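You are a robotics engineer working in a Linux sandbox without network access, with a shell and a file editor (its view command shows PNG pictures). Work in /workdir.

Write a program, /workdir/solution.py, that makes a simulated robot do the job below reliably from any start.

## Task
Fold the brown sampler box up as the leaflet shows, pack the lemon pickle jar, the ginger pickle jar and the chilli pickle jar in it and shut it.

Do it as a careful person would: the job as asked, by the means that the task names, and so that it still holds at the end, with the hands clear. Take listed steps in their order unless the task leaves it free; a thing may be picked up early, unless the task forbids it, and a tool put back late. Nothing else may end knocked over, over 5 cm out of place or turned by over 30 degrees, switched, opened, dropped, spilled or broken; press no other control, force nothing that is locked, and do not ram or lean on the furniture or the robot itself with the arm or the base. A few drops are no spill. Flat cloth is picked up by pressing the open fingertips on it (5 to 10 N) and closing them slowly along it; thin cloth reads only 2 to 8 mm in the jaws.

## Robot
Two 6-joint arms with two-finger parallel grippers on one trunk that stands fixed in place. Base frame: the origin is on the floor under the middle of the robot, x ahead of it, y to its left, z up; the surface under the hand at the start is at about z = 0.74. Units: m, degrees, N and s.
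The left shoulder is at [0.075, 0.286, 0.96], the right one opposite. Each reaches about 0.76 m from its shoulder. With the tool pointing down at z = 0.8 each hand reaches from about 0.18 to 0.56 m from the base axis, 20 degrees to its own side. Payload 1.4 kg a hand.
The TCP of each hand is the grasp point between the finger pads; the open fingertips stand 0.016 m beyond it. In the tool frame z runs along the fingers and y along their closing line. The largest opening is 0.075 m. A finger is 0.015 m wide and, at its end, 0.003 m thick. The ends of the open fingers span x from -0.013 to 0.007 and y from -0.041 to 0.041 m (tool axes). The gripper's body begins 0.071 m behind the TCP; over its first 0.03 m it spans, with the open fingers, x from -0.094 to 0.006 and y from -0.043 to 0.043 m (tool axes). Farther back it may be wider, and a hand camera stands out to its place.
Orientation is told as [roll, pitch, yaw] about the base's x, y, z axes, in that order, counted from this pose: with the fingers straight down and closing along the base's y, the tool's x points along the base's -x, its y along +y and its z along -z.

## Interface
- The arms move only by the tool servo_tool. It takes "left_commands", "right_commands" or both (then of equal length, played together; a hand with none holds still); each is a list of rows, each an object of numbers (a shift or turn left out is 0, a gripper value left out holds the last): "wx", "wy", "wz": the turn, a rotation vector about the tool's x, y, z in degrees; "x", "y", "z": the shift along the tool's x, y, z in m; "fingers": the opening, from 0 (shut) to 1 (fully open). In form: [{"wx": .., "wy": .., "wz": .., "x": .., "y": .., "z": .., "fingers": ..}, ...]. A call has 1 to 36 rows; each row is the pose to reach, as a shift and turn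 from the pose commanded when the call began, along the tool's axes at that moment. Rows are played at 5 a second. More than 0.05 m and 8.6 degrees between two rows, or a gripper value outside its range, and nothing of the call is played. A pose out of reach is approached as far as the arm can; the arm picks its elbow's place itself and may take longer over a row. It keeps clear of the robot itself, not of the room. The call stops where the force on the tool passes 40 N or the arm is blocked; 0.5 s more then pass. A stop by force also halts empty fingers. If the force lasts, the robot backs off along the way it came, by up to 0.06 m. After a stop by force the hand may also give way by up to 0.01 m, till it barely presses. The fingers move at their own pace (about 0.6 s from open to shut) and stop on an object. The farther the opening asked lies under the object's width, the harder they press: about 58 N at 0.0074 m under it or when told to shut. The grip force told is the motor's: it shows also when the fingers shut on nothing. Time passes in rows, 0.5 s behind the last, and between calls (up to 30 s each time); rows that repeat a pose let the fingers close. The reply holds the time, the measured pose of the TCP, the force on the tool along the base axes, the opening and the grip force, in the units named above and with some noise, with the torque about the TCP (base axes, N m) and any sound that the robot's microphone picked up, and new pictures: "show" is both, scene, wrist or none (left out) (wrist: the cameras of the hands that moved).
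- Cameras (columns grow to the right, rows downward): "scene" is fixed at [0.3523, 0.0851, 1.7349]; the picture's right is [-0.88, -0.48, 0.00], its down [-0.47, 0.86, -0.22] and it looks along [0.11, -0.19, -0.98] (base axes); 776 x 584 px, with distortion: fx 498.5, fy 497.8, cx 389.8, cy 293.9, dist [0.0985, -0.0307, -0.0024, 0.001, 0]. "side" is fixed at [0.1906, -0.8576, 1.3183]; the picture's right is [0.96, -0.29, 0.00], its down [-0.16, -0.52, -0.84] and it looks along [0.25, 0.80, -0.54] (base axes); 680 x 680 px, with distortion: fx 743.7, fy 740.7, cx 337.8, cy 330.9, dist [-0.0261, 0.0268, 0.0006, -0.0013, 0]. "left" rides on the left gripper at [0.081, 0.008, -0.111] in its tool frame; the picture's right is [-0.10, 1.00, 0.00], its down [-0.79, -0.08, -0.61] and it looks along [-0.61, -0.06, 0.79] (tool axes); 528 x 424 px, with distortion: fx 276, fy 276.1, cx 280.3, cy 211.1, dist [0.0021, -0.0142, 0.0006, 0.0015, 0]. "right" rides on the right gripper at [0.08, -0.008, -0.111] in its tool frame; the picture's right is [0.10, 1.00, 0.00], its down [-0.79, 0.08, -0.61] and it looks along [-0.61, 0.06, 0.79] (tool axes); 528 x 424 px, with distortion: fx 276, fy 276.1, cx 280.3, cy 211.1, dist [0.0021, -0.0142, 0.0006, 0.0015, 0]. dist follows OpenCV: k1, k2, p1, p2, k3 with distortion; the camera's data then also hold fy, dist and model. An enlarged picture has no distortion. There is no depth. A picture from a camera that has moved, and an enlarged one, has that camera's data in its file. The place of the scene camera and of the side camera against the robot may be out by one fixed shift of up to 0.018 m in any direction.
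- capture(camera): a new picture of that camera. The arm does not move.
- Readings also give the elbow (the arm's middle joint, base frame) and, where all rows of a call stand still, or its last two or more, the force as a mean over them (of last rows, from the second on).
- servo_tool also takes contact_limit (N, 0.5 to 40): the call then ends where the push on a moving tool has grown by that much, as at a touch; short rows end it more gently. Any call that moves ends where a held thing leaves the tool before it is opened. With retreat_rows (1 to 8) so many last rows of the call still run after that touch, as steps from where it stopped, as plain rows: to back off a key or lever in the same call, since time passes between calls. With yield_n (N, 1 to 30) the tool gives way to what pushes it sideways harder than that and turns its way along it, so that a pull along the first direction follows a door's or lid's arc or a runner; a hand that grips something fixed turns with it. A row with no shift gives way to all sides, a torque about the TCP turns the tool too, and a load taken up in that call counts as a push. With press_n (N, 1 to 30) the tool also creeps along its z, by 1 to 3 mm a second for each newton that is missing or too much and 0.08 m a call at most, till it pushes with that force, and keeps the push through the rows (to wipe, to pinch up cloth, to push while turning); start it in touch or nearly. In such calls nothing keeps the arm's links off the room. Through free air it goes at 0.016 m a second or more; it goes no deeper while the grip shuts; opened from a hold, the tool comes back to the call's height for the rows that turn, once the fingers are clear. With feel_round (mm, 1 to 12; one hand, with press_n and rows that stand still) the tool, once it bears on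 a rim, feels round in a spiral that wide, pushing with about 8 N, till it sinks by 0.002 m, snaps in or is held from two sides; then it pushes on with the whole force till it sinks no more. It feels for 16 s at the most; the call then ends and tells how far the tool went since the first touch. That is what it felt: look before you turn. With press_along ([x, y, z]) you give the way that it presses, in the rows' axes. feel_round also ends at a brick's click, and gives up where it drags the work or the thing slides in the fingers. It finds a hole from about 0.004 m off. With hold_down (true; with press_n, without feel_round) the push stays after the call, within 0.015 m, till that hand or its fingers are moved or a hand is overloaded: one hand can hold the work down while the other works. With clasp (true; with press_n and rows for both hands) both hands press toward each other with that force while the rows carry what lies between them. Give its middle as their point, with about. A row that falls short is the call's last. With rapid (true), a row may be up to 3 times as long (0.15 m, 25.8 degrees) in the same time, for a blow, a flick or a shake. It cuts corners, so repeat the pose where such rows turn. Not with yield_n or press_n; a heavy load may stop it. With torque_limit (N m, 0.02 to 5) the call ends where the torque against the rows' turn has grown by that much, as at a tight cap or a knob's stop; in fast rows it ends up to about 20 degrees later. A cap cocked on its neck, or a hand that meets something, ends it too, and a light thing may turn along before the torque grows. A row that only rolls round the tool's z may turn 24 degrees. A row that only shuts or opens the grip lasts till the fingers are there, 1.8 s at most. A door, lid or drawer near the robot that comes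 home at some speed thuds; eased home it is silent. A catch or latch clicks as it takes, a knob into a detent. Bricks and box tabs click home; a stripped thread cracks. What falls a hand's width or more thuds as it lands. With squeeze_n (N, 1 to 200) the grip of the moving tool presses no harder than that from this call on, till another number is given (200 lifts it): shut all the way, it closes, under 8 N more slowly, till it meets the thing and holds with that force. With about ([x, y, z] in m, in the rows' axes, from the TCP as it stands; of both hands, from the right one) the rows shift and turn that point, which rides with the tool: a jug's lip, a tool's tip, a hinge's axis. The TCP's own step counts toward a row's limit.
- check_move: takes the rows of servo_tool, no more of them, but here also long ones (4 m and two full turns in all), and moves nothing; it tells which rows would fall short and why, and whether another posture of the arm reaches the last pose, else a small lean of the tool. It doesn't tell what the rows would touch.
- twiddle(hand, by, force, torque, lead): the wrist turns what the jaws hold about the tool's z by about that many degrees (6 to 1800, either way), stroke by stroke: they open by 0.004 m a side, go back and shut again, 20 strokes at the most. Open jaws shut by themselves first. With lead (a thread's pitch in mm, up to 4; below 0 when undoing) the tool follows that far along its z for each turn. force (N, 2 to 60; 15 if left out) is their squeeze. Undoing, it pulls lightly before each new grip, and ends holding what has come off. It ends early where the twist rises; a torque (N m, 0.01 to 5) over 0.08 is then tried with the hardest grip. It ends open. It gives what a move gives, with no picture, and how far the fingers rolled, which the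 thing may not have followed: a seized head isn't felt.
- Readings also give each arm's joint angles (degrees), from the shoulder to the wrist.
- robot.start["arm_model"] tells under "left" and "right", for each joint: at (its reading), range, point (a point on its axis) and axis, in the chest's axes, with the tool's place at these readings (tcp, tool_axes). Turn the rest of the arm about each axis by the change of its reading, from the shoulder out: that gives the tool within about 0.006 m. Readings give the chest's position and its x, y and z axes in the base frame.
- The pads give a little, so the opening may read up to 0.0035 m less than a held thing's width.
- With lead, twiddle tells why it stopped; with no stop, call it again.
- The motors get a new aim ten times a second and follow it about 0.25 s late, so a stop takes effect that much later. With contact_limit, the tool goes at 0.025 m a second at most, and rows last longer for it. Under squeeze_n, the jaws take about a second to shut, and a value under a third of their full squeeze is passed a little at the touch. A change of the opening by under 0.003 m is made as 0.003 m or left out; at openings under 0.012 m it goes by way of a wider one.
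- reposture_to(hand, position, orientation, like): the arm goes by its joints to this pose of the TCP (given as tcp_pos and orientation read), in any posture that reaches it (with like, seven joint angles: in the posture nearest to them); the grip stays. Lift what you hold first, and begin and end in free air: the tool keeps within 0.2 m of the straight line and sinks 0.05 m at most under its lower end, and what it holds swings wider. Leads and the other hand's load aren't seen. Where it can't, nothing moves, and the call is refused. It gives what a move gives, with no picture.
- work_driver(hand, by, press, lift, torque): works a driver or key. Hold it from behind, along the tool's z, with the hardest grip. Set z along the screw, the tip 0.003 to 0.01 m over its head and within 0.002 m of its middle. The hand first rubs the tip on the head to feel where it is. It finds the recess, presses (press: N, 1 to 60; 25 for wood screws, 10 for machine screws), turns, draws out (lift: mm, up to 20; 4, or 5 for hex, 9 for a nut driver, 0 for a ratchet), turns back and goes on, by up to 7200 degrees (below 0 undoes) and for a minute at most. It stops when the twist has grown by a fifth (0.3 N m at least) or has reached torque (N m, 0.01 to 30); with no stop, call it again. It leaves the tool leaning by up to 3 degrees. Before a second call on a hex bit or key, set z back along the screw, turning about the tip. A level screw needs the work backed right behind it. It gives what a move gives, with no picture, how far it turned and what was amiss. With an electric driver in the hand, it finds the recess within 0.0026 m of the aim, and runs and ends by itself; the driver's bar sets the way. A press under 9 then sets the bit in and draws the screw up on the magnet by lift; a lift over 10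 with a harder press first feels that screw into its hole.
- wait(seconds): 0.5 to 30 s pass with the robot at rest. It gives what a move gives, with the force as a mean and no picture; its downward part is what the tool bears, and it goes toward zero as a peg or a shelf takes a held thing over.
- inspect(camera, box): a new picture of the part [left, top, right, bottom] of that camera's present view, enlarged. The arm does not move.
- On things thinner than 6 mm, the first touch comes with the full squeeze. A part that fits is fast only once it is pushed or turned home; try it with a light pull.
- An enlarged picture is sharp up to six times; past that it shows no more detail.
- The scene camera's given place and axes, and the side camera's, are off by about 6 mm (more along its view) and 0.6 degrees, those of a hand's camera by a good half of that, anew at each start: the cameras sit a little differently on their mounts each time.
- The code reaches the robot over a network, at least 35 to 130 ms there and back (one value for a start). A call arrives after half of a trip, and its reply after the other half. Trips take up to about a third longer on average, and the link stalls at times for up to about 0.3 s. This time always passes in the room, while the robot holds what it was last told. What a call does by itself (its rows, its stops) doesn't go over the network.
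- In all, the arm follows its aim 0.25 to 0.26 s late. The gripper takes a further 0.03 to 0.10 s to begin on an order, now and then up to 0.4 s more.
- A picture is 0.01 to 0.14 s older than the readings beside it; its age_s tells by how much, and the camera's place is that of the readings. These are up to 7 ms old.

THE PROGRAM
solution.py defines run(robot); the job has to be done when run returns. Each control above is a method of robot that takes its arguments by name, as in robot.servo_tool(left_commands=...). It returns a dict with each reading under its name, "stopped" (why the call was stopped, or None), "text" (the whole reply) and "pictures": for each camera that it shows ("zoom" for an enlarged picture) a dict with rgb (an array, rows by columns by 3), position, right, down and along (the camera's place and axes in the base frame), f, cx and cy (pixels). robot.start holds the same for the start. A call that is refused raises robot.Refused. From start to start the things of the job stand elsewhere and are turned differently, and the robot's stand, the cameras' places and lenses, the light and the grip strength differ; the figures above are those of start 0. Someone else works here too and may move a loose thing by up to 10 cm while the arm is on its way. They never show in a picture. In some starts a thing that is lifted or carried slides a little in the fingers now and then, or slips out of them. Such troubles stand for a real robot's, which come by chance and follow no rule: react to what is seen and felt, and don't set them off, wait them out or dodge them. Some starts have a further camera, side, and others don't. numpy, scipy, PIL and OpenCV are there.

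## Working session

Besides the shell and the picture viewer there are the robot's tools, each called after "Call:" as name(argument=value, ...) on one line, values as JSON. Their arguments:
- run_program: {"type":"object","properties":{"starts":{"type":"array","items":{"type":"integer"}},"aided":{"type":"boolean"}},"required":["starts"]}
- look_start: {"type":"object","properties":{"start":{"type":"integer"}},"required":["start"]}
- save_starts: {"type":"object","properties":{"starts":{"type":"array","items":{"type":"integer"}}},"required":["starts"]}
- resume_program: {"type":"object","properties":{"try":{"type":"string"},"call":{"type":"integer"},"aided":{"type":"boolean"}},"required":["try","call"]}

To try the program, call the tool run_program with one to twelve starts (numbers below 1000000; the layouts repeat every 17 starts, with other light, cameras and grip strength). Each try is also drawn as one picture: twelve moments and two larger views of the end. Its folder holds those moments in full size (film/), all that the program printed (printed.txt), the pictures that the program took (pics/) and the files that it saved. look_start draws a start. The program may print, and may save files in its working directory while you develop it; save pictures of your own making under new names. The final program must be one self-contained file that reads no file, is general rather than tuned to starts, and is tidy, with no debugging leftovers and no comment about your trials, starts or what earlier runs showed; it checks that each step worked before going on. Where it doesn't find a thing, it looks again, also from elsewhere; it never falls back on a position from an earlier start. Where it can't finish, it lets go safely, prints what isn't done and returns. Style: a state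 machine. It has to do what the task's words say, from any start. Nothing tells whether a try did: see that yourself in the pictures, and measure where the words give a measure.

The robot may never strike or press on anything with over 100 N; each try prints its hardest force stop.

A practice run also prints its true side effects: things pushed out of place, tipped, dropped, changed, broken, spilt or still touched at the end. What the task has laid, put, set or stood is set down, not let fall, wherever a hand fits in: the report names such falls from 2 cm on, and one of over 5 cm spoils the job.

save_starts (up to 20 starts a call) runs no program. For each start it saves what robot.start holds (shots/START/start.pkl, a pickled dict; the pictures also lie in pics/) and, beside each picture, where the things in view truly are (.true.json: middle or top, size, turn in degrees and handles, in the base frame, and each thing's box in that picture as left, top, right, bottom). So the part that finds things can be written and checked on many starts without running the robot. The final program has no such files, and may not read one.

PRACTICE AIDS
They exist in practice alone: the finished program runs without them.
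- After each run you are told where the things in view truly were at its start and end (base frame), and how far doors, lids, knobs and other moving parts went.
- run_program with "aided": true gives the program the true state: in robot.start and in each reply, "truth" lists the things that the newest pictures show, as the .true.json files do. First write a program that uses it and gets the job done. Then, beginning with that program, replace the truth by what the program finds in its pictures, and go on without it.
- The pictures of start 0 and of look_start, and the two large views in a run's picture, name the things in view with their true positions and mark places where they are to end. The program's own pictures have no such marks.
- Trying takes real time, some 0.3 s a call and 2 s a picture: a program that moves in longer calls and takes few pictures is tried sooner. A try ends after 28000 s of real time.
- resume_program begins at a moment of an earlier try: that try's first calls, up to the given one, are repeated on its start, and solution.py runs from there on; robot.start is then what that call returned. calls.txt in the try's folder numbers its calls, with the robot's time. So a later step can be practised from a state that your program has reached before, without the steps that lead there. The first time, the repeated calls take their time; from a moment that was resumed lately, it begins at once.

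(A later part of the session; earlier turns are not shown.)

```bash
cd /workdir; cat src/m3_rig.py
```

```text
# ---------------------------------------------------------------- where things are

class Trouble(Exception):
    """A step did not work."""


def require(condition, problem):
    if not condition:
        raise Trouble(problem)


def error_modes(chain, q):
    """How the fingertips' true pose departs from the read one, per standard deviation of each cause."""
    tip, R, points, axes = chain.forward(q)
    J = chain.jacobian(q)[2] * RAD
    shift, swing = np.vstack([np.eye(3), np.zeros((3, 3))]) / 1000, np.vstack([np.zeros((3, 3)), np.eye(3)]) * RAD
    load = np.cross(axes, tip - R[:, 2] * 0.12 - points)[:, 2] * 9.81
    base = swing - np.vstack([skew(tip - points[0]), np.zeros((3, 3))]) * RAD
    return np.hstack([shift * 6.3, base * 0.65, J[:, 3:] * 1.9, shift @ frame(axes[5], axes[4]), swing @ R * 0.3,
                      J * load * [0.06, 0.06, 0.06, 0.8, 0.8, 0.8], shift * 1.5, swing * 0.35])


class Tracker:
    """A Kalman filter over the box's pose and creases, the errors of the arms and the fixed camera, and the jars."""
    SOURCE = {'scene': slice(20, 26), 'left': slice(26, 53), 'right': slice(53, 80)}
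    JAR = {jar: 80 + 2 * i for i, jar in enumerate(LIDS)}

    def __init__(self):
        self.x = np.zeros(86)
        self.x[:3] = 0.4, -0.1, TABLE
        self.P = np.diag(np.r_[0.02, 0.02, 0.001, 0.002, 0.002, 0.06, np.full(14, 0.005), np.ones(66)] ** 2)
        self.posture = dict.fromkeys(HANDS, np.zeros(6))
        self.outline = Outline()

    @staticmethod
    def placed(x):
        return Frame(x[:3], turn([x[3], x[4], 0]) @ turn([0, 0, x[5]]))

    @property
    def box(self):
        return self.placed(self.x.copy())

    @property
    def heading(self):
        return self.x[5] / RAD

    def angle(self, name):
        return self.x[5 + NAMES.index(name)] / RAD

    def panel(self, name, **creases):
        """The frame in which a panel has its coordinates of the flat blank; creases may be given other angles."""
        angles = [creases.get(crease, self.angle(crease)) * RAD for crease in NAMES[1:]]
        R, t = (part[NAMES.index(name)] for part in unfold(angles))
        return Frame(self.box.point(t), self.box.axes @ R)

    def surface(self):
        return self.outline.surface(self.x[6:20])

    def reset(self, i, value, spread):
        self.P[i], self.P[:, i] = 0, 0
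        self.x[i], self.P[i, i] = value, spread ** 2

    def expect(self, name, angle, spread):
        self.reset(5 + NAMES.index(name), angle * RAD, spread * RAD)

    def put(self, x, y, heading, spread):
        for i, value, scale in ((0, x, 0.001), (1, y, 0.001), (5, heading * RAD, 0.25 * RAD)):
            self.reset(i, value, spread * scale)

    def loosen(self, spread, **creases):
        """Allows for the box having slid by about this many millimetres."""
        self.P[[0, 1, 5], [0, 1, 5]] += (spread * np.array([0.001, 0.001, 0.25 * RAD])) ** 2
        for name, angle in creases.items():
            self.P[5 + NAMES.index(name), 5 + NAMES.index(name)] += (angle * RAD) ** 2

    def kept(self, hand, q):
        """The share of the arm's local error at the last look that still holds in this posture."""
        return math.exp(-np.sum((q - self.posture[hand]) ** 2))

    def error(self, hand, chain, q):
        return error_modes(chain, q) @ (self.x[self.SOURCE[hand]] * np.r_[np.ones(21), np.full(6, self.kept(hand, q))])

    def arrive(self, hand, q):
        local, kept = np.arange(self.SOURCE[hand].stop - 6, self.SOURCE[hand].stop), 0.9 * self.kept(hand, q)
        self.x[local] *= kept
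        self.P[local] *= kept
        self.P[:, local] *= kept
        self.P[local, local] += 1 - kept ** 2
        self.posture[hand] = q

    def observe(self, view):
        """Updates the state from a view, if the box's edges are found in it; gives the fit or None."""
        bent = np.flatnonzero(np.abs(self.x[6:20]) > 0.1) + 6
        self.P[bent, bent] += (1.0 * RAD) ** 2
        M = np.zeros((26, len(self.x)))
        M[:20, :20], M[20:, self.SOURCE[view.camera]] = np.eye(20), view.modes

        def place(y):
            box, eye = self.placed(y), view.eye(y[20:])
            return y[6:20], eye.axes.T @ box.axes, eye.local(box.origin) / 1000

        y, S = M @ self.x, M @ self.P @ M.T
        fit = fit_outline(view.picture, y, S, box_outline(self.outline, place), card_edges)
        if fit is None or fit['weight'].sum() < 3:
            return None
        fit['weight'] *= np.where(fit['tags'][:, 1], 0.25, 1)
        if np.average(fit['support'], weights=fit['weight']) < 0.5:
            return None
        gain = np.linalg.solve(S + np.eye(26) * 1e-13, M @ self.P).T
        self.x = self.x + gain @ (fit['x'] - y)
        self.P = self.P + gain @ (fit['P'] - S) @ gain.T
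        self.P = (self.P + self.P.T) / 2
        return fit

    def jar(self, jar):
        return np.r_[self.x[self.JAR[jar]:][:2], TABLE]

    def put_jar(self, jar, place, spread):
        for k in (0, 1):
            self.reset(self.JAR[jar] + k, place[k], spread / 1000)

    def sight(self, view, jar):
        """Updates the state from where a view shows a jar's lid; tells whether it does."""
        found = spot_lid(view.picture, self.eye(view), jar)
        if found is None:
            return False
        seen, i = self.eye(view).local(found[0]), self.JAR[jar]

        def miss(x):
            X = view.eye(view.modes @ x[self.SOURCE[view.camera]]).local((x[i], x[i + 1], LID_HEIGHT))
            return X[:2] * seen[2] / X[2] - seen[:2]

        for moved in (np.linalg.norm(found[0][:2] - self.x[i:i + 2]) > 0.15, True):
            if moved:
                self.put_jar(jar, found[0], 100)
            error = miss(self.x)
            H = np.array([miss(self.x + d) - error for d in np.eye(len(self.x)) * 1e-5]).T / 1e-5
            S = H @ self.P @ H.T + np.eye(2) * (1.2 + 25 * max(0.88 - found[1], 0)) ** 2
            if error @ np.linalg.solve(S, error) < 14:
                break
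        gain = np.linalg.solve(S, H @ self.P).T
        self.x, self.P = self.x - gain @ error, self.P - gain @ S @ gain.T
        return True

    def eye(self, view):
        return view.eye(view.modes @ self.x[self.SOURCE[view.camera]])


class View(collections.namedtuple('View', 'camera picture carrier mount modes')):
    """A picture with the read pose of what carries its camera, the mount on that, and the modes of its error."""

    def eye(self, error):
        R = turn(error[3:]) @ self.carrier.axes
        return Frame(self.carrier.origin + error[:3] + R @ self.mount[0], R @ self.mount[1])


# ---------------------------------------------------------------- the robot

CHEST = np.array([[-0.1, -0.43, 0.80], [0.15, 0.43, 0.89]])


def hand_balls(opening):
    """Balls that cover a hand, in the tool's axes from between the fingertips: x, y, z and radius."""
    finger = [(x, y + opening / 2, z, r) for x, y, z, r in (
        (2, 2, -5, 5), (-9, 2, -5, 5), (1, 4, -16, 6), (-17, 3, -16, 6), (0, 6, -29, 8), (-28, 4, -29, 7),
        (-3, 9, -45, 11), (-40, 5, -44, 9), (-6, 12, -65, 15), (-56, 6, -61, 11), (-74, 6, -77, 12))]
    finger += [(-15, 26, -100, 24), (-72, 22, -100, 22)]
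    middle = [(-35, 0, -110, 28), (0, 0, -135, 36), (0, 0, -175, 45), (50, 0, -140, 12), (90, 0, -138, 20)]
    return np.array(finger + [(x, -y, z, r) for x, y, z, r in finger] + middle) / 1000


class Arm:
    """One arm: its kinematics, its camera's mount, its last readings and the pose last commanded."""
    STIFFNESS = np.array([250, 400, 350, 11, 12, 10.0])

    def __init__(self, name, start, tracker):
        self.name, self.tracker = name, tracker
        self.chain = Chain(start['arm_model'][name], np.array(start['chest position']))
        self.read(start)
        self.command, self.opening = self.reading, self.width
        picture, (tip, R) = Picture(start['pictures'][name]), self.reading
        self.nominal = R.T @ (picture.position - tip), R.T @ picture.axes
        self.mount = fit_mount(picture, *self.nominal)

    def read(self, reply):
        def value(key):
            return np.array(reply[f'{self.name}_{key}'])
        R = Rotation.from_euler('xyz', value('orientation'), degrees=True).as_matrix() @ DOWN
        self.reading = value('tcp_pos') + R[:, 2] * TIP, R
        self.q = value('joint angles')[Chain.JOINTS] * RAD
        self.width, self.grip, self.force = float(value('width')) * 1000, float(value('grip_force')), value('ft_force')

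    @property
    def pose(self):
        """Where the fingertips truly are."""
        return self.true_pose(self.q, *self.reading)

    def true_pose(self, q, tip, R):
        error = self.tracker.error(self.name, self.chain, q)
        return Aim(tip + error[:3], turn(error[3:]) @ R)

    def radial(self, point):
        return bearing(point - self.chain.points[0])

    def solve(self, aim, q=None):
        """Posture and margin to the limits for an aim, and the pose to command so that the soft joints give its force."""
        q = self.chain.inverse(aim.tip, aim.R, q)[0]
        error = self.tracker.error(self.name, self.chain, q)
        tip, R = aim.tip - error[:3], turn(-error[3:]) @ aim.R
        q, margin = self.chain.inverse(tip, R, q)
        if aim.force is not None:
            free_tip, free_R, J = self.chain.jacobian(q)
            lever = np.zeros(3) if aim.at is None else aim.at - aim.tip
            bent = q + J.T @ np.r_[aim.force, np.cross(lever, aim.force)] / self.STIFFNESS
            bent_tip, bent_R = self.chain.forward(bent)[:2]
            tip, R, margin = tip + bent_tip - free_tip, bent_R @ free_R.T @ R, min(margin, self.chain.margin(bent))
        return q, margin, (tip, R)

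    def balls(self, Q, opening):
        """Centres and radii of balls that cover the hand and the arm, for a stack of postures."""
        tip, R, points, _ = self.chain.forward(Q)
        hand, k = hand_balls(opening), np.linspace(0, 1, 5)[:, None]
        links = [points[:, None, a] * (1 - k) + points[:, None, a + 1] * k for a in (2, 3)]
        centres = np.concatenate([tip[:, None] + hand[:, :3] @ R.transpose(0, 2, 1)] + links, 1)
        return centres, np.r_[hand[:, 3], np.full(5, 0.05), np.full(5, 0.045)]


class Rig:
    """Moves the arms through aims and takes pictures."""

    def __init__(self, robot, tracker):
        self.robot, self.tracker, self.heard = robot, tracker, ''
        self.arms = {name: Arm(name, robot.start, tracker) for name in HANDS}
        self.scene = {key: value for key, value in robot.start['pictures']['scene'].items() if key != 'rgb'}
        self.scene_size = robot.start['pictures']['scene']['rgb'].shape[1::-1]

    def rows(self, ways, pace):
        """Evenly spaced commands for each hand, with the hands' aims kept in step."""
        rows = {name: [] for name in ways}
        last = {name: (self.arms[name].command, self.arms[name].q) for name in ways}
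        for i in range(max(map(len, ways.values()))):
            legs = {}
            for name, aims in ways.items():
                aim, (begin, q) = aims[min(i, len(aims) - 1)], last[name]
                if aim.tip is not None:
                    q, margin, end = self.arms[name].solve(aim, q)
                    require(margin > -3, 'a pose is out of reach')
                    last[name] = end, q
                end = last[name][0]
                legs[name] = begin, end[0] - begin[0], rotvec(begin[1].T @ end[1]), aim.opening
            n = math.ceil(max(max(np.linalg.norm(d) / 0.04, np.linalg.norm(w) / (8.4 * RAD), 0.01) for _, d, w, _ in legs.values()) / pace)
            for name, ((tip, R), d, w, opening) in legs.items():
                rows[name] += [(tip + d * k / n, R @ turn(w * k / n), opening) for k in range(1, n + 1)]
        return rows

    def move(self, ways, pace=1.0, holding=False, **options):
        """Plays the aims of one hand or both. Unless a hand is holding a jar, card that leaves the jaws ends nothing."""
        rows = self.rows(ways, pace)
        while any(rows.values()):
            commands = {}
            for name, poses in rows.items():
                tip0, R0 = self.arms[name].command
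                commands[name + '_commands'] = [
                    dict(zip(('x', 'y', 'z', 'wx', 'wy', 'wz'), np.r_[R0.T @ (tip - tip0 - (R - R0)[:, 2] * TIP), rotvec(R0.T @ R) / RAD].tolist()),
                         **({} if opening is None else {'fingers': float(np.clip(opening / 75, 0, 1))}))
                    for tip, R, opening in poses[:36]]
            reply = self.take(self.robot.servo_tool(**commands, **options))
            row = re.search(r'stopped in row (\d+)', reply['text'])
            done, short = int(row.group(1)) if row else 36, reply['stopped'] or 'out of reach' in reply['text']
            for name, poses in rows.items():
                arm, played = self.arms[name], poses[:done]
                arm.command = arm.reading if short else played[-1][:2]
                arm.opening = next((row[2] for row in reversed(played) if row[2] is not None), arm.opening)
            if short:
                require('held thing left' in reply['text'] and not holding, reply['stopped'] or 'a pose is out of reach')
                rows = {name: self.bridge(self.arms[name].command, poses[min(done, len(poses) - 1):]) for name, poses in rows.items()}
            else:
                rows = {name: poses[36:] for name, poses in rows.items()}

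    @staticmethod
    def bridge(begin, poses):
        """The remaining commands, led into from where a stop left the hand."""
        (tip, R), (end_tip, end_R, opening) = begin, poses[0]
        return [(tip + (end_tip - tip) * k, R @ turn(rotvec(R.T @ end_R) * k), opening) for k in (1 / 3, 2 / 3)] + poses

    def take(self, reply):
        for arm in self.arms.values():
            arm.read(reply)
        self.heard += reply['text']
        return reply

    def wait(self, seconds):
        self.take(self.robot.wait(seconds=seconds))

    def view(self, camera, centre=None, half=0.3):
        """A new view, with the robot masked out; the fixed camera's may be enlarged round a point."""
        if centre is None or camera in HANDS:
            picture = Picture(self.robot.capture(camera=camera)['pictures'][camera])
        else:
            X = np.array([self.scene[key] for key in ('right', 'down', 'along')]) @ (centre - self.scene['position'])
            uv, reach = X[:2] / X[2] * self.scene['f'] + [self.scene['cx'], self.scene['cy']], half * self.scene['f'] / X[2]
            window = np.r_[np.maximum(uv - reach, 0), np.minimum(uv + reach, self.scene_size)].astype(int).tolist()
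            picture = Picture(self.robot.inspect(camera=camera, box=window)['pictures']['zoom'])
        if camera in HANDS:
            arm = self.arms[camera]
            if arm.width > 74 and arm.mount[2] < 0.9:
                arm.mount = max(arm.mount, fit_mount(picture, *arm.nominal), key=lambda mount: mount[2])
            self.tracker.arrive(camera, arm.q)
            R = picture.axes @ arm.nominal[1].T
            view = View(camera, picture, Frame(picture.position - R @ arm.nominal[0], R), arm.mount, error_modes(arm.chain, arm.q))
            for piece in hand_pieces(arm.width):
                picture.hide((piece - arm.mount[0]) @ arm.mount[1], 1)
        else:
            view = View(camera, picture, Frame(picture.position, picture.axes), (np.zeros(3), np.eye(3)),
                        np.diag([0.008] * 3 + [0.6 * RAD] * 3))
        eye = self.tracker.eye(view)
        picture.hide(eye.local(np.array(list(itertools.product(*CHEST.T)))) / 1000, 3)
        for name, arm in self.arms.items():
            if name != camera:
                centres, radii = arm.balls(arm.q[None], arm.width)
                picture.hide_balls(eye.local(centres[0]) / 1000, radii + 0.012)
        return view


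class Planner:
    """Finds ways for an arm that keep clear of the room, the box, the jars and the other arm."""

    def __init__(self, rig, hand, jars, depth, opening, load=0):
        self.depth = depth
        self.arm, self.opening, self.load, self.jars = rig.arms[hand], opening, load, np.reshape(list(jars), (-1, 3))
        other = rig.arms[HANDS[1 - HANDS.index(hand)]]
        centres, radii = other.balls(other.q[None], other.width)
        self.other = centres[0, radii > 0.0105], radii[radii > 0.0105] + 0.012
        self.card = cKDTree(rig.tracker.box.point(rig.tracker.surface()))

    def gaps(self, Q):
        """For each posture, the least gap to each kind of obstacle."""
        C, r = self.arm.balls(Q, self.opening)
        if self.load:
            tip, R = self.arm.chain.forward(Q)[:2]
            C, r = np.concatenate([C, (tip - R[:, :, 2] * 0.01)[:, None]], 1), np.r_[r, self.load]
        x, y, z = C.transpose(2, 0, 1)
        jar = np.hypot(np.maximum(np.linalg.norm(C[..., None, :2] - self.jars[:, :2], axis=-1) - 0.022, 0),
                       np.maximum(z - TABLE - 0.04, 0)[..., None]).min(2, initial=1)
        gaps = dict(table=z - TABLE, wall=(self.depth + 0.07 - x - y) * 0.71, jar=jar,
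                    leaflet=np.maximum((0.71 + z - TABLE - x + y) * 0.58, (x + y - 0.6) * 0.71),
                    chest=np.linalg.norm(C - np.clip(C, *CHEST), axis=-1),
                    card=np.minimum(self.card.query(C, distance_upper_bound=0.09)[0], 0.09) - HALF / 1000,
                    arm=(np.linalg.norm(C[:, :, None] - self.other[0], axis=-1) - self.other[1]).min(2))
        return {kind: (gap - r).min(1) for kind, gap in gaps.items()}

    def rate(self, aims, ignore=()):
        """The least gap in millimetres along these aims, or less than any gap where one is out of reach."""
        Q, q = [], None
        for aim in aims:
            q, margin, _ = self.arm.solve(aim, q)
            if margin < 1 or q[2] < 14 * RAD:
                return -1000
            Q.append(q)
        return min(gap.min() for kind, gap in self.gaps(np.array(Q)).items() if kind not in ignore) * 1000

    def route(self, goal):
        """Postures from the present one to the goal, and how badly they cut into the wanted gaps."""
        chain, rng = self.arm.chain, np.random.default_rng(0)
        ends = np.array([self.arm.q, goal])
        end_tips, end_gaps = chain.forward(ends)[0], self.gaps(ends)

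        def dense(vias, degrees):
            knots = [ends[0], *vias, ends[1]]
            return np.vstack([np.linspace(a, b, int(np.abs(b - a).max() / (degrees * RAD)) + 2)[1:] for a, b in zip(knots, knots[1:])])

        def cost(vias):
            Q = dense(vias, 2.5)
            travelled = np.linalg.norm(chain.forward(Q)[0][:, None] - end_tips, axis=2)
            short = sum(np.maximum(np.minimum(0.03, (end_gaps[kind] + 0.25 * travelled).min(1)) - 0.003 - gap, 0).sum()
                        for kind, gap in self.gaps(Q).items())
            return short * 3000 + len(Q), short

        low, high = np.maximum(chain.limits[:, 0] + 0.05, [-3, -3, 0.3, -3, 0.25, -3]), chain.limits[:, 1] - [0.05, 0.05, 0.1, 0.05, 0.25, 0.05]
        vias, best = [], cost([])
        for k in range(500 if best[1] > 0 else 0):
            fresh = k < 100 or not len(vias)
            around = np.linspace(*ends, 5)[1:4] if fresh else vias
            trial = around + rng.normal(size=(3, 6)) * (0.08 if fresh else rng.choice([0.03, 0.12]))
            trial = np.clip(trial + rng.normal(size=6) * (0.35 if fresh else 0.04), low, high)
            if (result := cost(trial)) < best:
                vias, best = trial, result
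            if k > 160 and best[1] < 0.001:
                break
        return dense(vias, 6), best[1]
```

```bash
cd /workdir; cat src/m4_hands.py src/m6_run.py src/dev.py
```

```text
# ---------------------------------------------------------------- moves and looks that all steps share

REST = {'left': Aim(np.array([0.27, 0.27, 0.95]), facing(0)), 'right': Aim(np.array([0.27, -0.42, 0.95]), facing(0))}
SHUT = Aim(opening=0)

# How a jar is moved: by which hand, at which pitch, and how far the hand is swung round at the jar and at its new place.
Move = collections.namedtuple('Move', 'hand pitch swing place last_swing')


def raised(aim, millimetres, opening=None):
    return Aim(aim.tip + UP * millimetres / 1000, aim.R, aim.opening if opening is None else opening)


def withdrawn(aim, millimetres, opening=None):
    return Aim(aim.tip - aim.R[:, 2] * millimetres / 1000, aim.R, aim.opening if opening is None else opening)


class Hands:
    """What the two hands can do with the box, and what they know of it."""

    def __init__(self, robot):
        self.tracker = Tracker()
        self.rig = Rig(robot, self.tracker)
        self.arms = self.rig.arms
        self.found, self.done, self.pinching = set(), set(), set()
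        self.depth = 0.70

    def go(self, hand, aims, **options):
        self.rig.move({hand: aims}, **options)

    def planner(self, hand, opening, without=None, load=0):
        return Planner(self.rig, hand, [self.tracker.jar(jar) for jar in LIDS if jar in self.found - {without}], self.depth, opening, load)

    def travel(self, hand, goal):
        """Goes to an aim by a way that keeps clear of everything."""
        arm = self.arms[hand]
        q, margin, _ = arm.solve(goal)
        require(margin > 0, 'a pose is out of reach')
        opening = arm.width if goal.opening is None else goal.opening
        postures, cut = self.planner(hand, max(opening, arm.width)).route(q)
        require(cut < 0.15, f'the {hand} hand finds no free way')
        aims = [arm.true_pose(q, *arm.chain.forward(q)[:2])._replace(opening=goal.opening) for q in postures[:-1]]
        self.go(hand, aims + [goal], squeeze_n=200)

    def rest(self, hand):
        if np.linalg.norm(self.arms[hand].pose.tip - REST[hand].tip) > 0.04:
            self.travel(hand, REST[hand])

    def look(self, camera):
        return self.tracker.observe(self.rig.view(camera, self.tracker.box.point((-60, 0, 30))))

    def search(self, headings):
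        """Finds the box anew in the fixed camera's picture."""
        view, tracker = self.rig.view('scene'), self.tracker
        before, best = (tracker.x.copy(), tracker.P.copy()), None
        for place in spot_box(view.picture, tracker.eye(view), tracker.surface(), tracker.box.origin, headings):
            tracker.put(*place, 10)
            fit = tracker.observe(view)
            score = fit and (fit['support'] - 0.5) @ fit['weight']
            if fit and (best is None or score > best[0]):
                best = score, tracker.x, tracker.P
            tracker.x, tracker.P = before[0].copy(), before[1].copy()
        require(best, 'the box is not to be seen')
        tracker.x, tracker.P = best[1:]

    def locate(self, *cameras):
        """Looks at the box with these cameras, and searches for it if they do not show it where it was."""
        if not any([self.look(camera) for camera in cameras]):
            self.search(self.tracker.heading + np.arange(-40, 41, 5))
            for camera in cameras:
                self.look(camera)

    def approach(self, hand, goal, *cameras):
        """Goes to goal() and looks, until that place holds still."""
        for _ in range(3):
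            aim = goal()
            self.travel(hand, aim)
            self.locate(*cameras, hand)
            if np.linalg.norm(goal().tip - aim.tip) < 0.015:
                return
        raise Trouble('the box does not stay where it was seen')

    def pinch(self, hand, aim, thinnest, thickest, what):
        self.go(hand, [aim._replace(opening=0)] * 4, squeeze_n=200)
        if self.arms[hand].grip < 30:
            self.go(hand, [SHUT])
        require(thinnest < self.arms[hand].width < thickest, f'{what} is not in the jaws')

    def squeeze(self, hand, newtons):
        """Shuts the jaws with a limited force, until they have come to rest."""
        arm = self.arms[hand]
        for _ in range(5):
            before = arm.width
            self.go(hand, [SHUT], squeeze_n=newtons)
            if arm.grip > 0.75 * newtons and abs(arm.width - before) < 2 or arm.width < 1:
                break

    def hold_down(self, hand, u, v, pitch):
        """Pins the blank to the table with the shut fingertips."""
        def aim():
            tip = self.tracker.box.point((u, v, 3))
            return Aim(tip, facing(self.arms[hand].radial(tip), pitch), 0)

        self.approach(hand, lambda: raised(aim(), 60))
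        self.go(hand, [raised(aim(), z) for z in (25, 12, 6, 2)] + [aim()._replace(force=-UP * n) for n in (6, 12, 18)])

    def lift_off(self, hand):
        self.go(hand, [raised(self.arms[hand].pose, z) for z in (10, 70)])

    def side(self, s, u=0):
        return self.tracker.box.crease((u, s * 81.5, HALF), (0, s, 0), (-1, 0, 0))

    def front(self, v=0):
        return self.tracker.box.crease((86.5, v, HALF), (1, 0, 0), ALONG)

    def on_far_wall(self, angle, opening, radius=20, force=None):
        return self.side(-1, -35).astride(angle, opening, radius, 20, force)

    def on_roll(self, v, z, opening, pitch):
        return self.front(v).jaws((-3.5, 0, z - HALF), 90, opening, pitch)

    def take_far_wall(self):
        if 'right' not in self.pinching:
            self.approach('right', lambda: self.on_far_wall(self.tracker.angle('far wall'), 40, 90))
            aim = self.on_far_wall(self.tracker.angle('far wall'), 40)
            self.go('right', [aim])
            self.pinch('right', aim, 1, 4.5, 'the far wall')
            self.pinching.add('right')

    def take_front_wall(self):
        if 'left' not in self.pinching:
            self.approach('left', lambda: self.on_roll(10, 85, 40, 35))
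            self.go('left', [self.on_roll(10, 12, 40, 35)])
            self.pinch('left', self.on_roll(10, 12, 0, 35), 7.5, 12, 'the front wall')
            self.pinching.add('left')

    def let_go(self, hand):
        """Opens the jaws off the wall that they pinch and draws them back."""
        if hand in self.pinching:
            pose = self.arms[hand].pose._replace(opening=28)
            self.go(hand, [pose] * 3 + [withdrawn(pose, 25), raised(withdrawn(pose, 25), 50)], squeeze_n=200)
            self.pinching.discard(hand)
            self.tracker.loosen(2)

    def grip_on_box(self, hand):
        """A function that gives the hand's aim for a frame of the box that it holds."""
        box, grip = self.tracker.box, self.arms[hand].pose
        return lambda to: Aim(to.point(box.local(grip.tip)), to.axes @ box.axes.T @ grip.R)

    def way_to(self, place):
        return np.linspace((*self.tracker.box.origin[:2], self.tracker.heading), place, 7)

    def carry(self, hand, place):
        """Slides the box, which the hand has pinched, to another place."""
        aim_for, places = self.grip_on_box(hand), self.way_to(place)
        if np.abs((places[-1] - places[0]) / (0.005, 0.005, 2)).max() > 1:
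            aims = [raised(aim_for(lying(*at)), 2) for at in places]
            self.go(hand, aims + [raised(aims[-1], -2)], pace=0.5)
            self.tracker.put(*place, 4)
            self.locate('scene', hand)

    # ---- jars

    def see_jars(self, camera):
        view = self.rig.view(camera)
        self.tracker.observe(view)
        seen = {jar for jar in LIDS if self.tracker.sight(view, jar)}
        self.found |= seen
        return seen

    def look_out(self, hand, place):
        """Brings the hand's camera to where it has this place in view, and tells the jars that it sees."""
        arm = self.arms[hand]
        azimuth, distance = arm.radial(place), np.linalg.norm((place - arm.chain.points[0])[:2])
        tip = place + UP * 0.11 - rot(UP, azimuth)[:, 0] * max(distance - 0.57, 0.01)
        self.travel(hand, Aim(tip, facing(azimuth, np.clip((distance - 0.38) * 160, 10, 30)), 75))
        return self.see_jars(hand)

    def find_jars(self, wanted):
        missing = set(wanted) - self.see_jars('scene')
        for hand, x, y in (('left', 0.55, 0.1), ('right', 0.58, -0.08), ('left', 0.42, -0.05), ('right', 0.4, -0.3)):
            if missing:
                missing -= self.look_out(hand, np.array([x, y, TABLE]))
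                self.rest(hand)
        require(not missing, 'not to be seen: the jar of ' + ' and '.join(sorted(missing)))
        self.depth = max([self.depth] + [self.tracker.jar(jar)[:2].sum() - 0.02 for jar in wanted])

    def jar_aim(self, hand, place, pitch, swing, opening=68):
        """The fingertips astride a jar; the flatter the hand, the higher, so that its camera clears the table."""
        c, s = cs(pitch)
        azimuth = self.arms[hand].radial(place) + swing
        height, beyond = np.clip(23 + 90 * s - 138 * c, 11, 34), np.interp(pitch, (20, 45, 55, 62), (2, 6, 0, -5))
        return Aim(place + rot(UP, azimuth) @ (beyond, 0, height) / 1000, facing(azimuth, pitch), opening)

    def grasps(self, jar):
        """Ways to take a jar, the best first: merit, hand, pitch and swing."""
        place, options = self.tracker.jar(jar), []
        for hand in HANDS:
            planner = self.planner(hand, 68, jar)
            for pitch, swing in itertools.product((22, 30, 38, 45, 50, 55, 59, 62), (0, 25, -25)):
                aim = self.jar_aim(hand, place, pitch, swing)
                room = planner.rate([self.above(aim), aim], ignore=('table', 'arm'))
                if room > -5:
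                    options.append((min(room, 12) - 0.3 * pitch - 0.1 * abs(swing) + 3 * (hand == 'left'), hand, pitch, swing))
        return sorted(options, reverse=True)

    @staticmethod
    def above(aim):
        return raised(withdrawn(aim, 30), 55 - 30 * -aim.R[2, 2])

    def plan_move(self, jar, targets):
        """The best way to bring a jar to one of the targets (places, with the hand's azimuth there or None)."""
        for _, hand, pitch, swing in self.grasps(jar):
            planner = self.planner(hand, 56, jar)
            for place, azimuth in targets:
                if np.linalg.norm((place - self.arms[hand].chain.points[0])[:2]) < 0.51 + pitch / 250:
                    for to in (0, 25, -25) if azimuth is None else (azimuth - self.arms[hand].radial(place),):
                        aim = self.jar_aim(hand, place, pitch, to)
                        if planner.rate([aim, raised(aim, 66)], ignore=('table', 'wall', 'arm')) > 1:
                            return Move(hand, pitch, swing, place, to)
        return None

    def pick(self, jar, move):
        """Grips a jar as planned; tells whether it did, which it does not if the jar turns out to stand elsewhere."""
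        hand, place = move.hand, self.tracker.jar(jar)
        self.rest(HANDS[1 - HANDS.index(hand)])
        require(jar in self.look_out(hand, place), f'the {jar} jar is not where it was seen')
        if np.linalg.norm(self.tracker.jar(jar) - place) > 0.02:
            return False
        place = self.tracker.jar(jar)
        self.travel(hand, self.above(self.jar_aim(hand, place, move.pitch, move.swing, 75)))
        self.see_jars(hand)
        if np.linalg.norm(self.tracker.jar(jar) - place) > 0.015:
            return False
        aim = self.jar_aim(hand, self.tracker.jar(jar), move.pitch, move.swing)
        self.go(hand, [self.above(aim), withdrawn(aim, 15), aim], pace=0.5)
        self.pinch(hand, aim, 38, 47, f'the {jar} jar')
        return True

    def set_down(self, jar, move):
        """Carries a gripped jar upright, no higher than it must, and stands it at the planned place."""
        def between(k, height):
            swing = move.swing + (move.last_swing - move.swing) * k
            return raised(self.jar_aim(hand, begin + (move.place - begin) * k, move.pitch, swing, 0), height)

        hand, begin, shares = move.hand, self.tracker.jar(jar), np.linspace(0, 1, 12)
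        planner = self.planner(hand, 46, jar, 0.024)
        height = next((h for h in (18, 52) if planner.rate([between(k, h) for k in shares], ignore=('table', 'wall')) > 6), 66)
        self.go(hand, [between(k, height) for k in shares[[0, 3, 5, 8, 11]]] + [between(1, z) for z in (12, 5, 1, -1, -1)], pace=0.6, holding=True)
        require(self.arms[hand].width > 38, f'the {jar} jar slipped out of the jaws')
        self.tracker.put_jar(jar, move.place, 4)
        aim = between(1, 0)._replace(opening=54)
        self.go(hand, [aim] * 3 + [raised(aim, 25), raised(withdrawn(aim, 15), 70)])

    def shift_jar(self, jar, keep_clear):
        """Stands a jar at the nearest free place within easy reach that keeps clear of these points."""
        begin, others = self.tracker.jar(jar), [self.tracker.jar(other) for other in LIDS if other != jar]
        spots = [np.array([(a + b) / 2, (a - b) / 2, TABLE]) for a in np.arange(self.depth, 0.5, -0.02) for b in np.arange(0.33, 0.68, 0.02)]
        spots = [spot for spot in spots if keep_clear.query(spot[:2])[0] > 0.038 and np.linalg.norm(spot - others, axis=1).min() > 0.052
                 and min(np.linalg.norm((spot - arm.chain.points[0])[:2]) for arm in self.arms.values()) < 0.645]
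        spots.sort(key=lambda spot: np.linalg.norm(spot - begin) + 8 * max(0.075 - np.linalg.norm(spot - others, axis=1).min(), 0))
        move = self.plan_move(jar, [(spot, None) for spot in spots[:30]])
        require(move, f'there is no way to move the {jar} jar')
        if self.pick(jar, move):
            self.set_down(jar, move)
            self.see_jars(move.hand)
    # ---- the machine

    def free_hands(self):
        """Lets go of whatever the hands hold, without dropping it, and draws them back."""
        for hand, arm in self.arms.items():
            pose, holds = arm.pose, arm.grip > 8 and arm.width > 1
            if holds and arm.width > 36 and pose.tip[2] > TABLE + 0.02:
                self.go(hand, [raised(pose, 11 - (pose.tip[2] - TABLE) * 1000)], contact_limit=12)
                pose = arm.pose
            if self.planner(hand, arm.width).gaps(arm.q[None])['card'][0] < 0.03 or pose.tip[2] < TABLE + 0.05:
                pose = pose._replace(opening=min(arm.width + 12, 75) if holds else None)
                self.go(hand, [pose] * 3 + [withdrawn(pose, 30), raised(withdrawn(pose, 30), 50)], squeeze_n=200)
        self.pinching.clear()

    def recover(self):
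        self.free_hands()
        for hand in HANDS:
            self.rest(hand)
        self.tracker.loosen(10, **{name: 10 for name in NAMES[1:] if self.tracker.angle(name) > 10})
        self.locate('scene')

    def work(self, state):
        failures = collections.Counter()
        while state:
            try:
                state = state()
            except Trouble as trouble:
                print(f'{state.__name__}: {trouble}')
                failures[state.__name__] += 1
                if failures[state.__name__] > 2:
                    return
                self.recover()


def run(robot):
    job = Job(robot)
    job.work(job.survey)


# ================================================================ development harness
import builtins, pickle, glob, os, time as _time, traceback, inspect as _ins
np.set_printoptions(precision=0, suppress=True, linewidth=200)
_log = open('log.txt', 'w')
def print(*a): builtins.print(*a, file=_log, flush=True)
TRUE = {'front wall': 'front', 'wall top': 'top', 'inner wall': 'inner', 'back wall': 'back', 'lid': 'lid', 'lid flap': 'flap'}
for _a, _b in (('left', 'far'), ('right', 'near')):
    TRUE.update({_a + ' side': _b + ' wall', _a + ' front ear': _b + ' front ear', _a + ' back ear': _b + ' back ear', _a + ' lid wing': _b + ' wing'})
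def short(n): return ''.join(w[0] for w in n.split()[:-1]).upper() + n.split()[-1][:3 if ' ' not in n else 2]
class Proxy:
    def __init__(s, robot): s.robot, s.start, s.n, s.last, s.truth = robot, robot.start, 0, robot.start, {}
    def __getattr__(s, name):
        def call(**k):
            r = getattr(s.robot, name)(**k); s.n += 1
            if 'time' in r: s.last = r
            if name in ('capture', 'inspect') and 'truth' in r: s.truth = {t['name']: t for t in r['truth']}
            odd = [l for l in r['text'].split('\n') if not l.startswith(('left_', 'right_', 'chest', 'time', 'left joints', 'right joints', 'stops so far'))]
            if odd and name == 'servo_tool': print('   !', where(), ' | '.join(odd).replace('out of reach, approached as far as the arm can', 'OOR').replace('; the commanded pose is now the measured one', '').replace(' (the readings are from after the stop)', '')[:200])
            return r
        return call
def where():
    f = _ins.currentframe(); out = []
    while f:
        if hasattr(Job, f.f_code.co_name) and f.f_code.co_name not in ('go', 'look', 'locate', 'work', 'see_jars'): out.append('%s:%d' % (f.f_code.co_name, f.f_lineno))
        f = f.f_back
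    return out[0].split(':')[0] + '<' + out[1] if len(out) > 1 and hasattr(Hands, out[0].split(':')[0]) else out[0] if out else ''
class D: job = None; k = 0; state = ''; quiet = False
def overlay(view, fit, text):
    tr, p = D.job.tracker, view.picture; im = p.rgb[:, :, ::-1].copy(); eye = tr.eye(view)
    panel, flat = tr.outline.visible(tr.x[6:20], tr.box.local(eye.origin))[:2]; Rs, ts = unfold(tr.x[6:20])
    X = eye.local(tr.box.point(np.einsum('nij,nj->ni', Rs[panel], flat) + ts[panel])) / 1000
    for uv in np.clip(p.pixels(X[X[:, 2] > .03]), -99, 9999): cv2.circle(im, (int(uv[0] * 4), int(uv[1] * 4)), 4, (0, 255, 0) if fit else (0, 0, 255), -1, cv2.LINE_AA, 2)
    im = cv2.resize(im, (528, int(im.shape[0] * 528 / im.shape[1])), interpolation=cv2.INTER_AREA)[:424]
    cv2.putText(im, text, (3, 36), 0, .6, (0, 255, 255), 1, cv2.LINE_AA); cv2.imwrite('a%03d.png' % D.k, im); D.k += 1
def compare():
    tr, T = D.job.tracker, D.job.rig.robot.truth; out = ''
    for n, m in TRUE.items():
        t = T.get('brown sampler box ' + n)
        if t and (abs(t['now'] - D.seen.get(m, (0, 0))[0]) > 2 or abs(tr.angle(m) - t['now'] - D.seen.get(m, (0, 0))[1]) > 2.5):
            out += ' %s=%.0f%+.0f' % (short(m), t['now'], tr.angle(m) - t['now']); D.seen[m] = t['now'], tr.angle(m) - t['now']
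    b = T.get('brown sampler box')
    if b:
        e = np.r_[(tr.x[:2] - b['centre'][:2]) * 1000, tr.heading - b['yaw'] + 90]; at = np.r_[np.array(b['centre'][:2]) * 1000, b['yaw'] - 90, b['tilt']]
        if np.abs(at - D.seen.get('at', 0)).max() > 2.5: out += ' box(%.0f %.0f %.0f t%.0f)' % tuple(at); D.seen['at'] = at
        if np.abs(e - D.seen.get('e', 0)).max() > 2: out += ' err(%.0f %.0f %.1f)' % tuple(e); D.seen['e'] = e
    return out
D.seen = {}
_observe, _move = Tracker.observe, Rig.move
def observe(tr, view):
    fit = _observe(tr, view); text = where()
    if text.startswith('search'): return fit
    s = 'NONE' if fit is None else 's%.2f z%.0f' % (np.average(fit['support'], weights=fit['weight']), fit['surprise']); c = compare()
    if c or fit is None or fit['surprise'] > 20 or D.state in WATCH: print('  a%d %s %s %s%s' % (D.k, view.camera[0].upper(), text, s, c))
    overlay(view, fit, text); return fit
def move(rig, ways, *a, **k):
    try: _move(rig, ways, *a, **k)
    finally:
        if D.state in WATCH and not where().startswith('travel'):
            B = rig.tracker.box
            for h in ways:
                arm = rig.arms[h]; extra = ''
                if WATCH[D.state]:
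                    cam = WATCH[D.state] if WATCH[D.state] != 'hand' else h; extra = 'a%d' % D.k
                    x, P, post = rig.tracker.x.copy(), rig.tracker.P.copy(), dict(rig.tracker.posture)
                    overlay(rig.view(cam, B.point((-40, 0, 30)), .2), None, where()); extra += compare()
                    rig.tracker.x, rig.tracker.P, rig.tracker.posture = x, P, post
                print('    %s %s tip%s F%s w%.1f g%.0f %s' % (where(), h[0], B.local(arm.pose.tip), arm.force @ B.axes, arm.width, arm.grip, extra))
Tracker.observe, Rig.move = observe, move
def run(robot):
    proxy = Proxy(robot)
    if robot.start['time'] > .5:
        num = os.getcwd().split('start')[-1]; best = None
        for f in sorted(glob.glob('/workdir/runs/*_start%s/snap*.pkl' % num)):
            n, state, last, blob = pickle.load(open(f, 'rb'))
            d = abs(last['time'] - robot.start['time']) * .002 + sum(np.linalg.norm(np.array(last[h + '_tcp_pos']) - robot.start[h + '_tcp_pos']) for h in HANDS)
            if best is None or d <= best[0]: best = d, f, n, state, blob
        print('resumed', round(best[0], 4), best[1]); proxy.n, state = best[2:4]
        job = Job.__new__(Job); job.rig = Rig.__new__(Rig); job.tracker = Tracker(); blob = pickle.loads(best[4])
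        job.depth = .7; job.__dict__.update(blob['job']); job.tracker.__dict__.update(blob['tracker']); job.rig.__dict__.update(blob['rig'])
        job.rig.robot, job.rig.tracker = proxy, job.tracker; job.arms = job.rig.arms = {}
        for h, d in blob['arms'].items():
            arm = job.arms[h] = Arm.__new__(Arm); arm.__dict__.update(d); arm.tracker = job.tracker
            arm.chain = Chain.__new__(Chain); arm.chain.__dict__.update(d['chain'])
        state = FROM or state
    else: job, state = Job(proxy), 'survey'
    D.job = job
    def wrapped(name):
        method = getattr(job, name)
        def state():
            D.state = name
            blob = dict(job={k: v for k, v in job.__dict__.items() if k not in ('rig', 'tracker', 'arms') and not callable(v)},
                        tracker={k: v for k, v in job.tracker.__dict__.items() if k != 'outline'},
                        rig={k: v for k, v in job.rig.__dict__.items() if k not in ('robot', 'tracker', 'arms')},
                        arms={h: {k: (v.__dict__ if k == 'chain' else v) for k, v in a.__dict__.items() if k != 'tracker'} for h, a in job.arms.items()})
            pickle.dump((proxy.n, name, {k: v for k, v in proxy.last.items() if k != 'pictures'}, pickle.dumps(blob)), open('snap%03d.pkl' % proxy.n, 'wb'))
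            print('== %s call %d t%.0f cpu%.0f' % (name, proxy.n, proxy.last['time'], _time.process_time()))
            if name == STOP: raise SystemExit
            try: return method()
            except Trouble as t:
                tb = [f for f in traceback.extract_tb(t.__traceback__) if hasattr(Job, f.name)]
                print('TROUBLE', t, [(f.name, f.lineno) for f in tb])
                for cam in ('scene', 'left', 'right'):
                    overlay(job.rig.view(cam, job.tracker.box.point((0, 0, 30)), .3), None, 'TROUBLE'); print('  a%d %s' % (D.k - 1, compare()))
                if not RECOVER: raise SystemExit
                raise
        state.__name__ = name
        return state
    for name in STATES: setattr(job, name, wrapped(name))
    try: job.work(getattr(job, state))
    except SystemExit: pass
    except Exception: print(traceback.format_exc()[-900:])
    print('END call %d t%.0f cpu%.0f' % (proxy.n, proxy.last['time'], _time.process_time()))
STATES = 'survey clear_table pull_blank side_walls claw_wall bend_wall back_ears front_ears roll_front lock_front back_wall wings flap pack shut inspect'.split()
WATCH, STOP, FROM, RECOVER = {}, None, None, False
```

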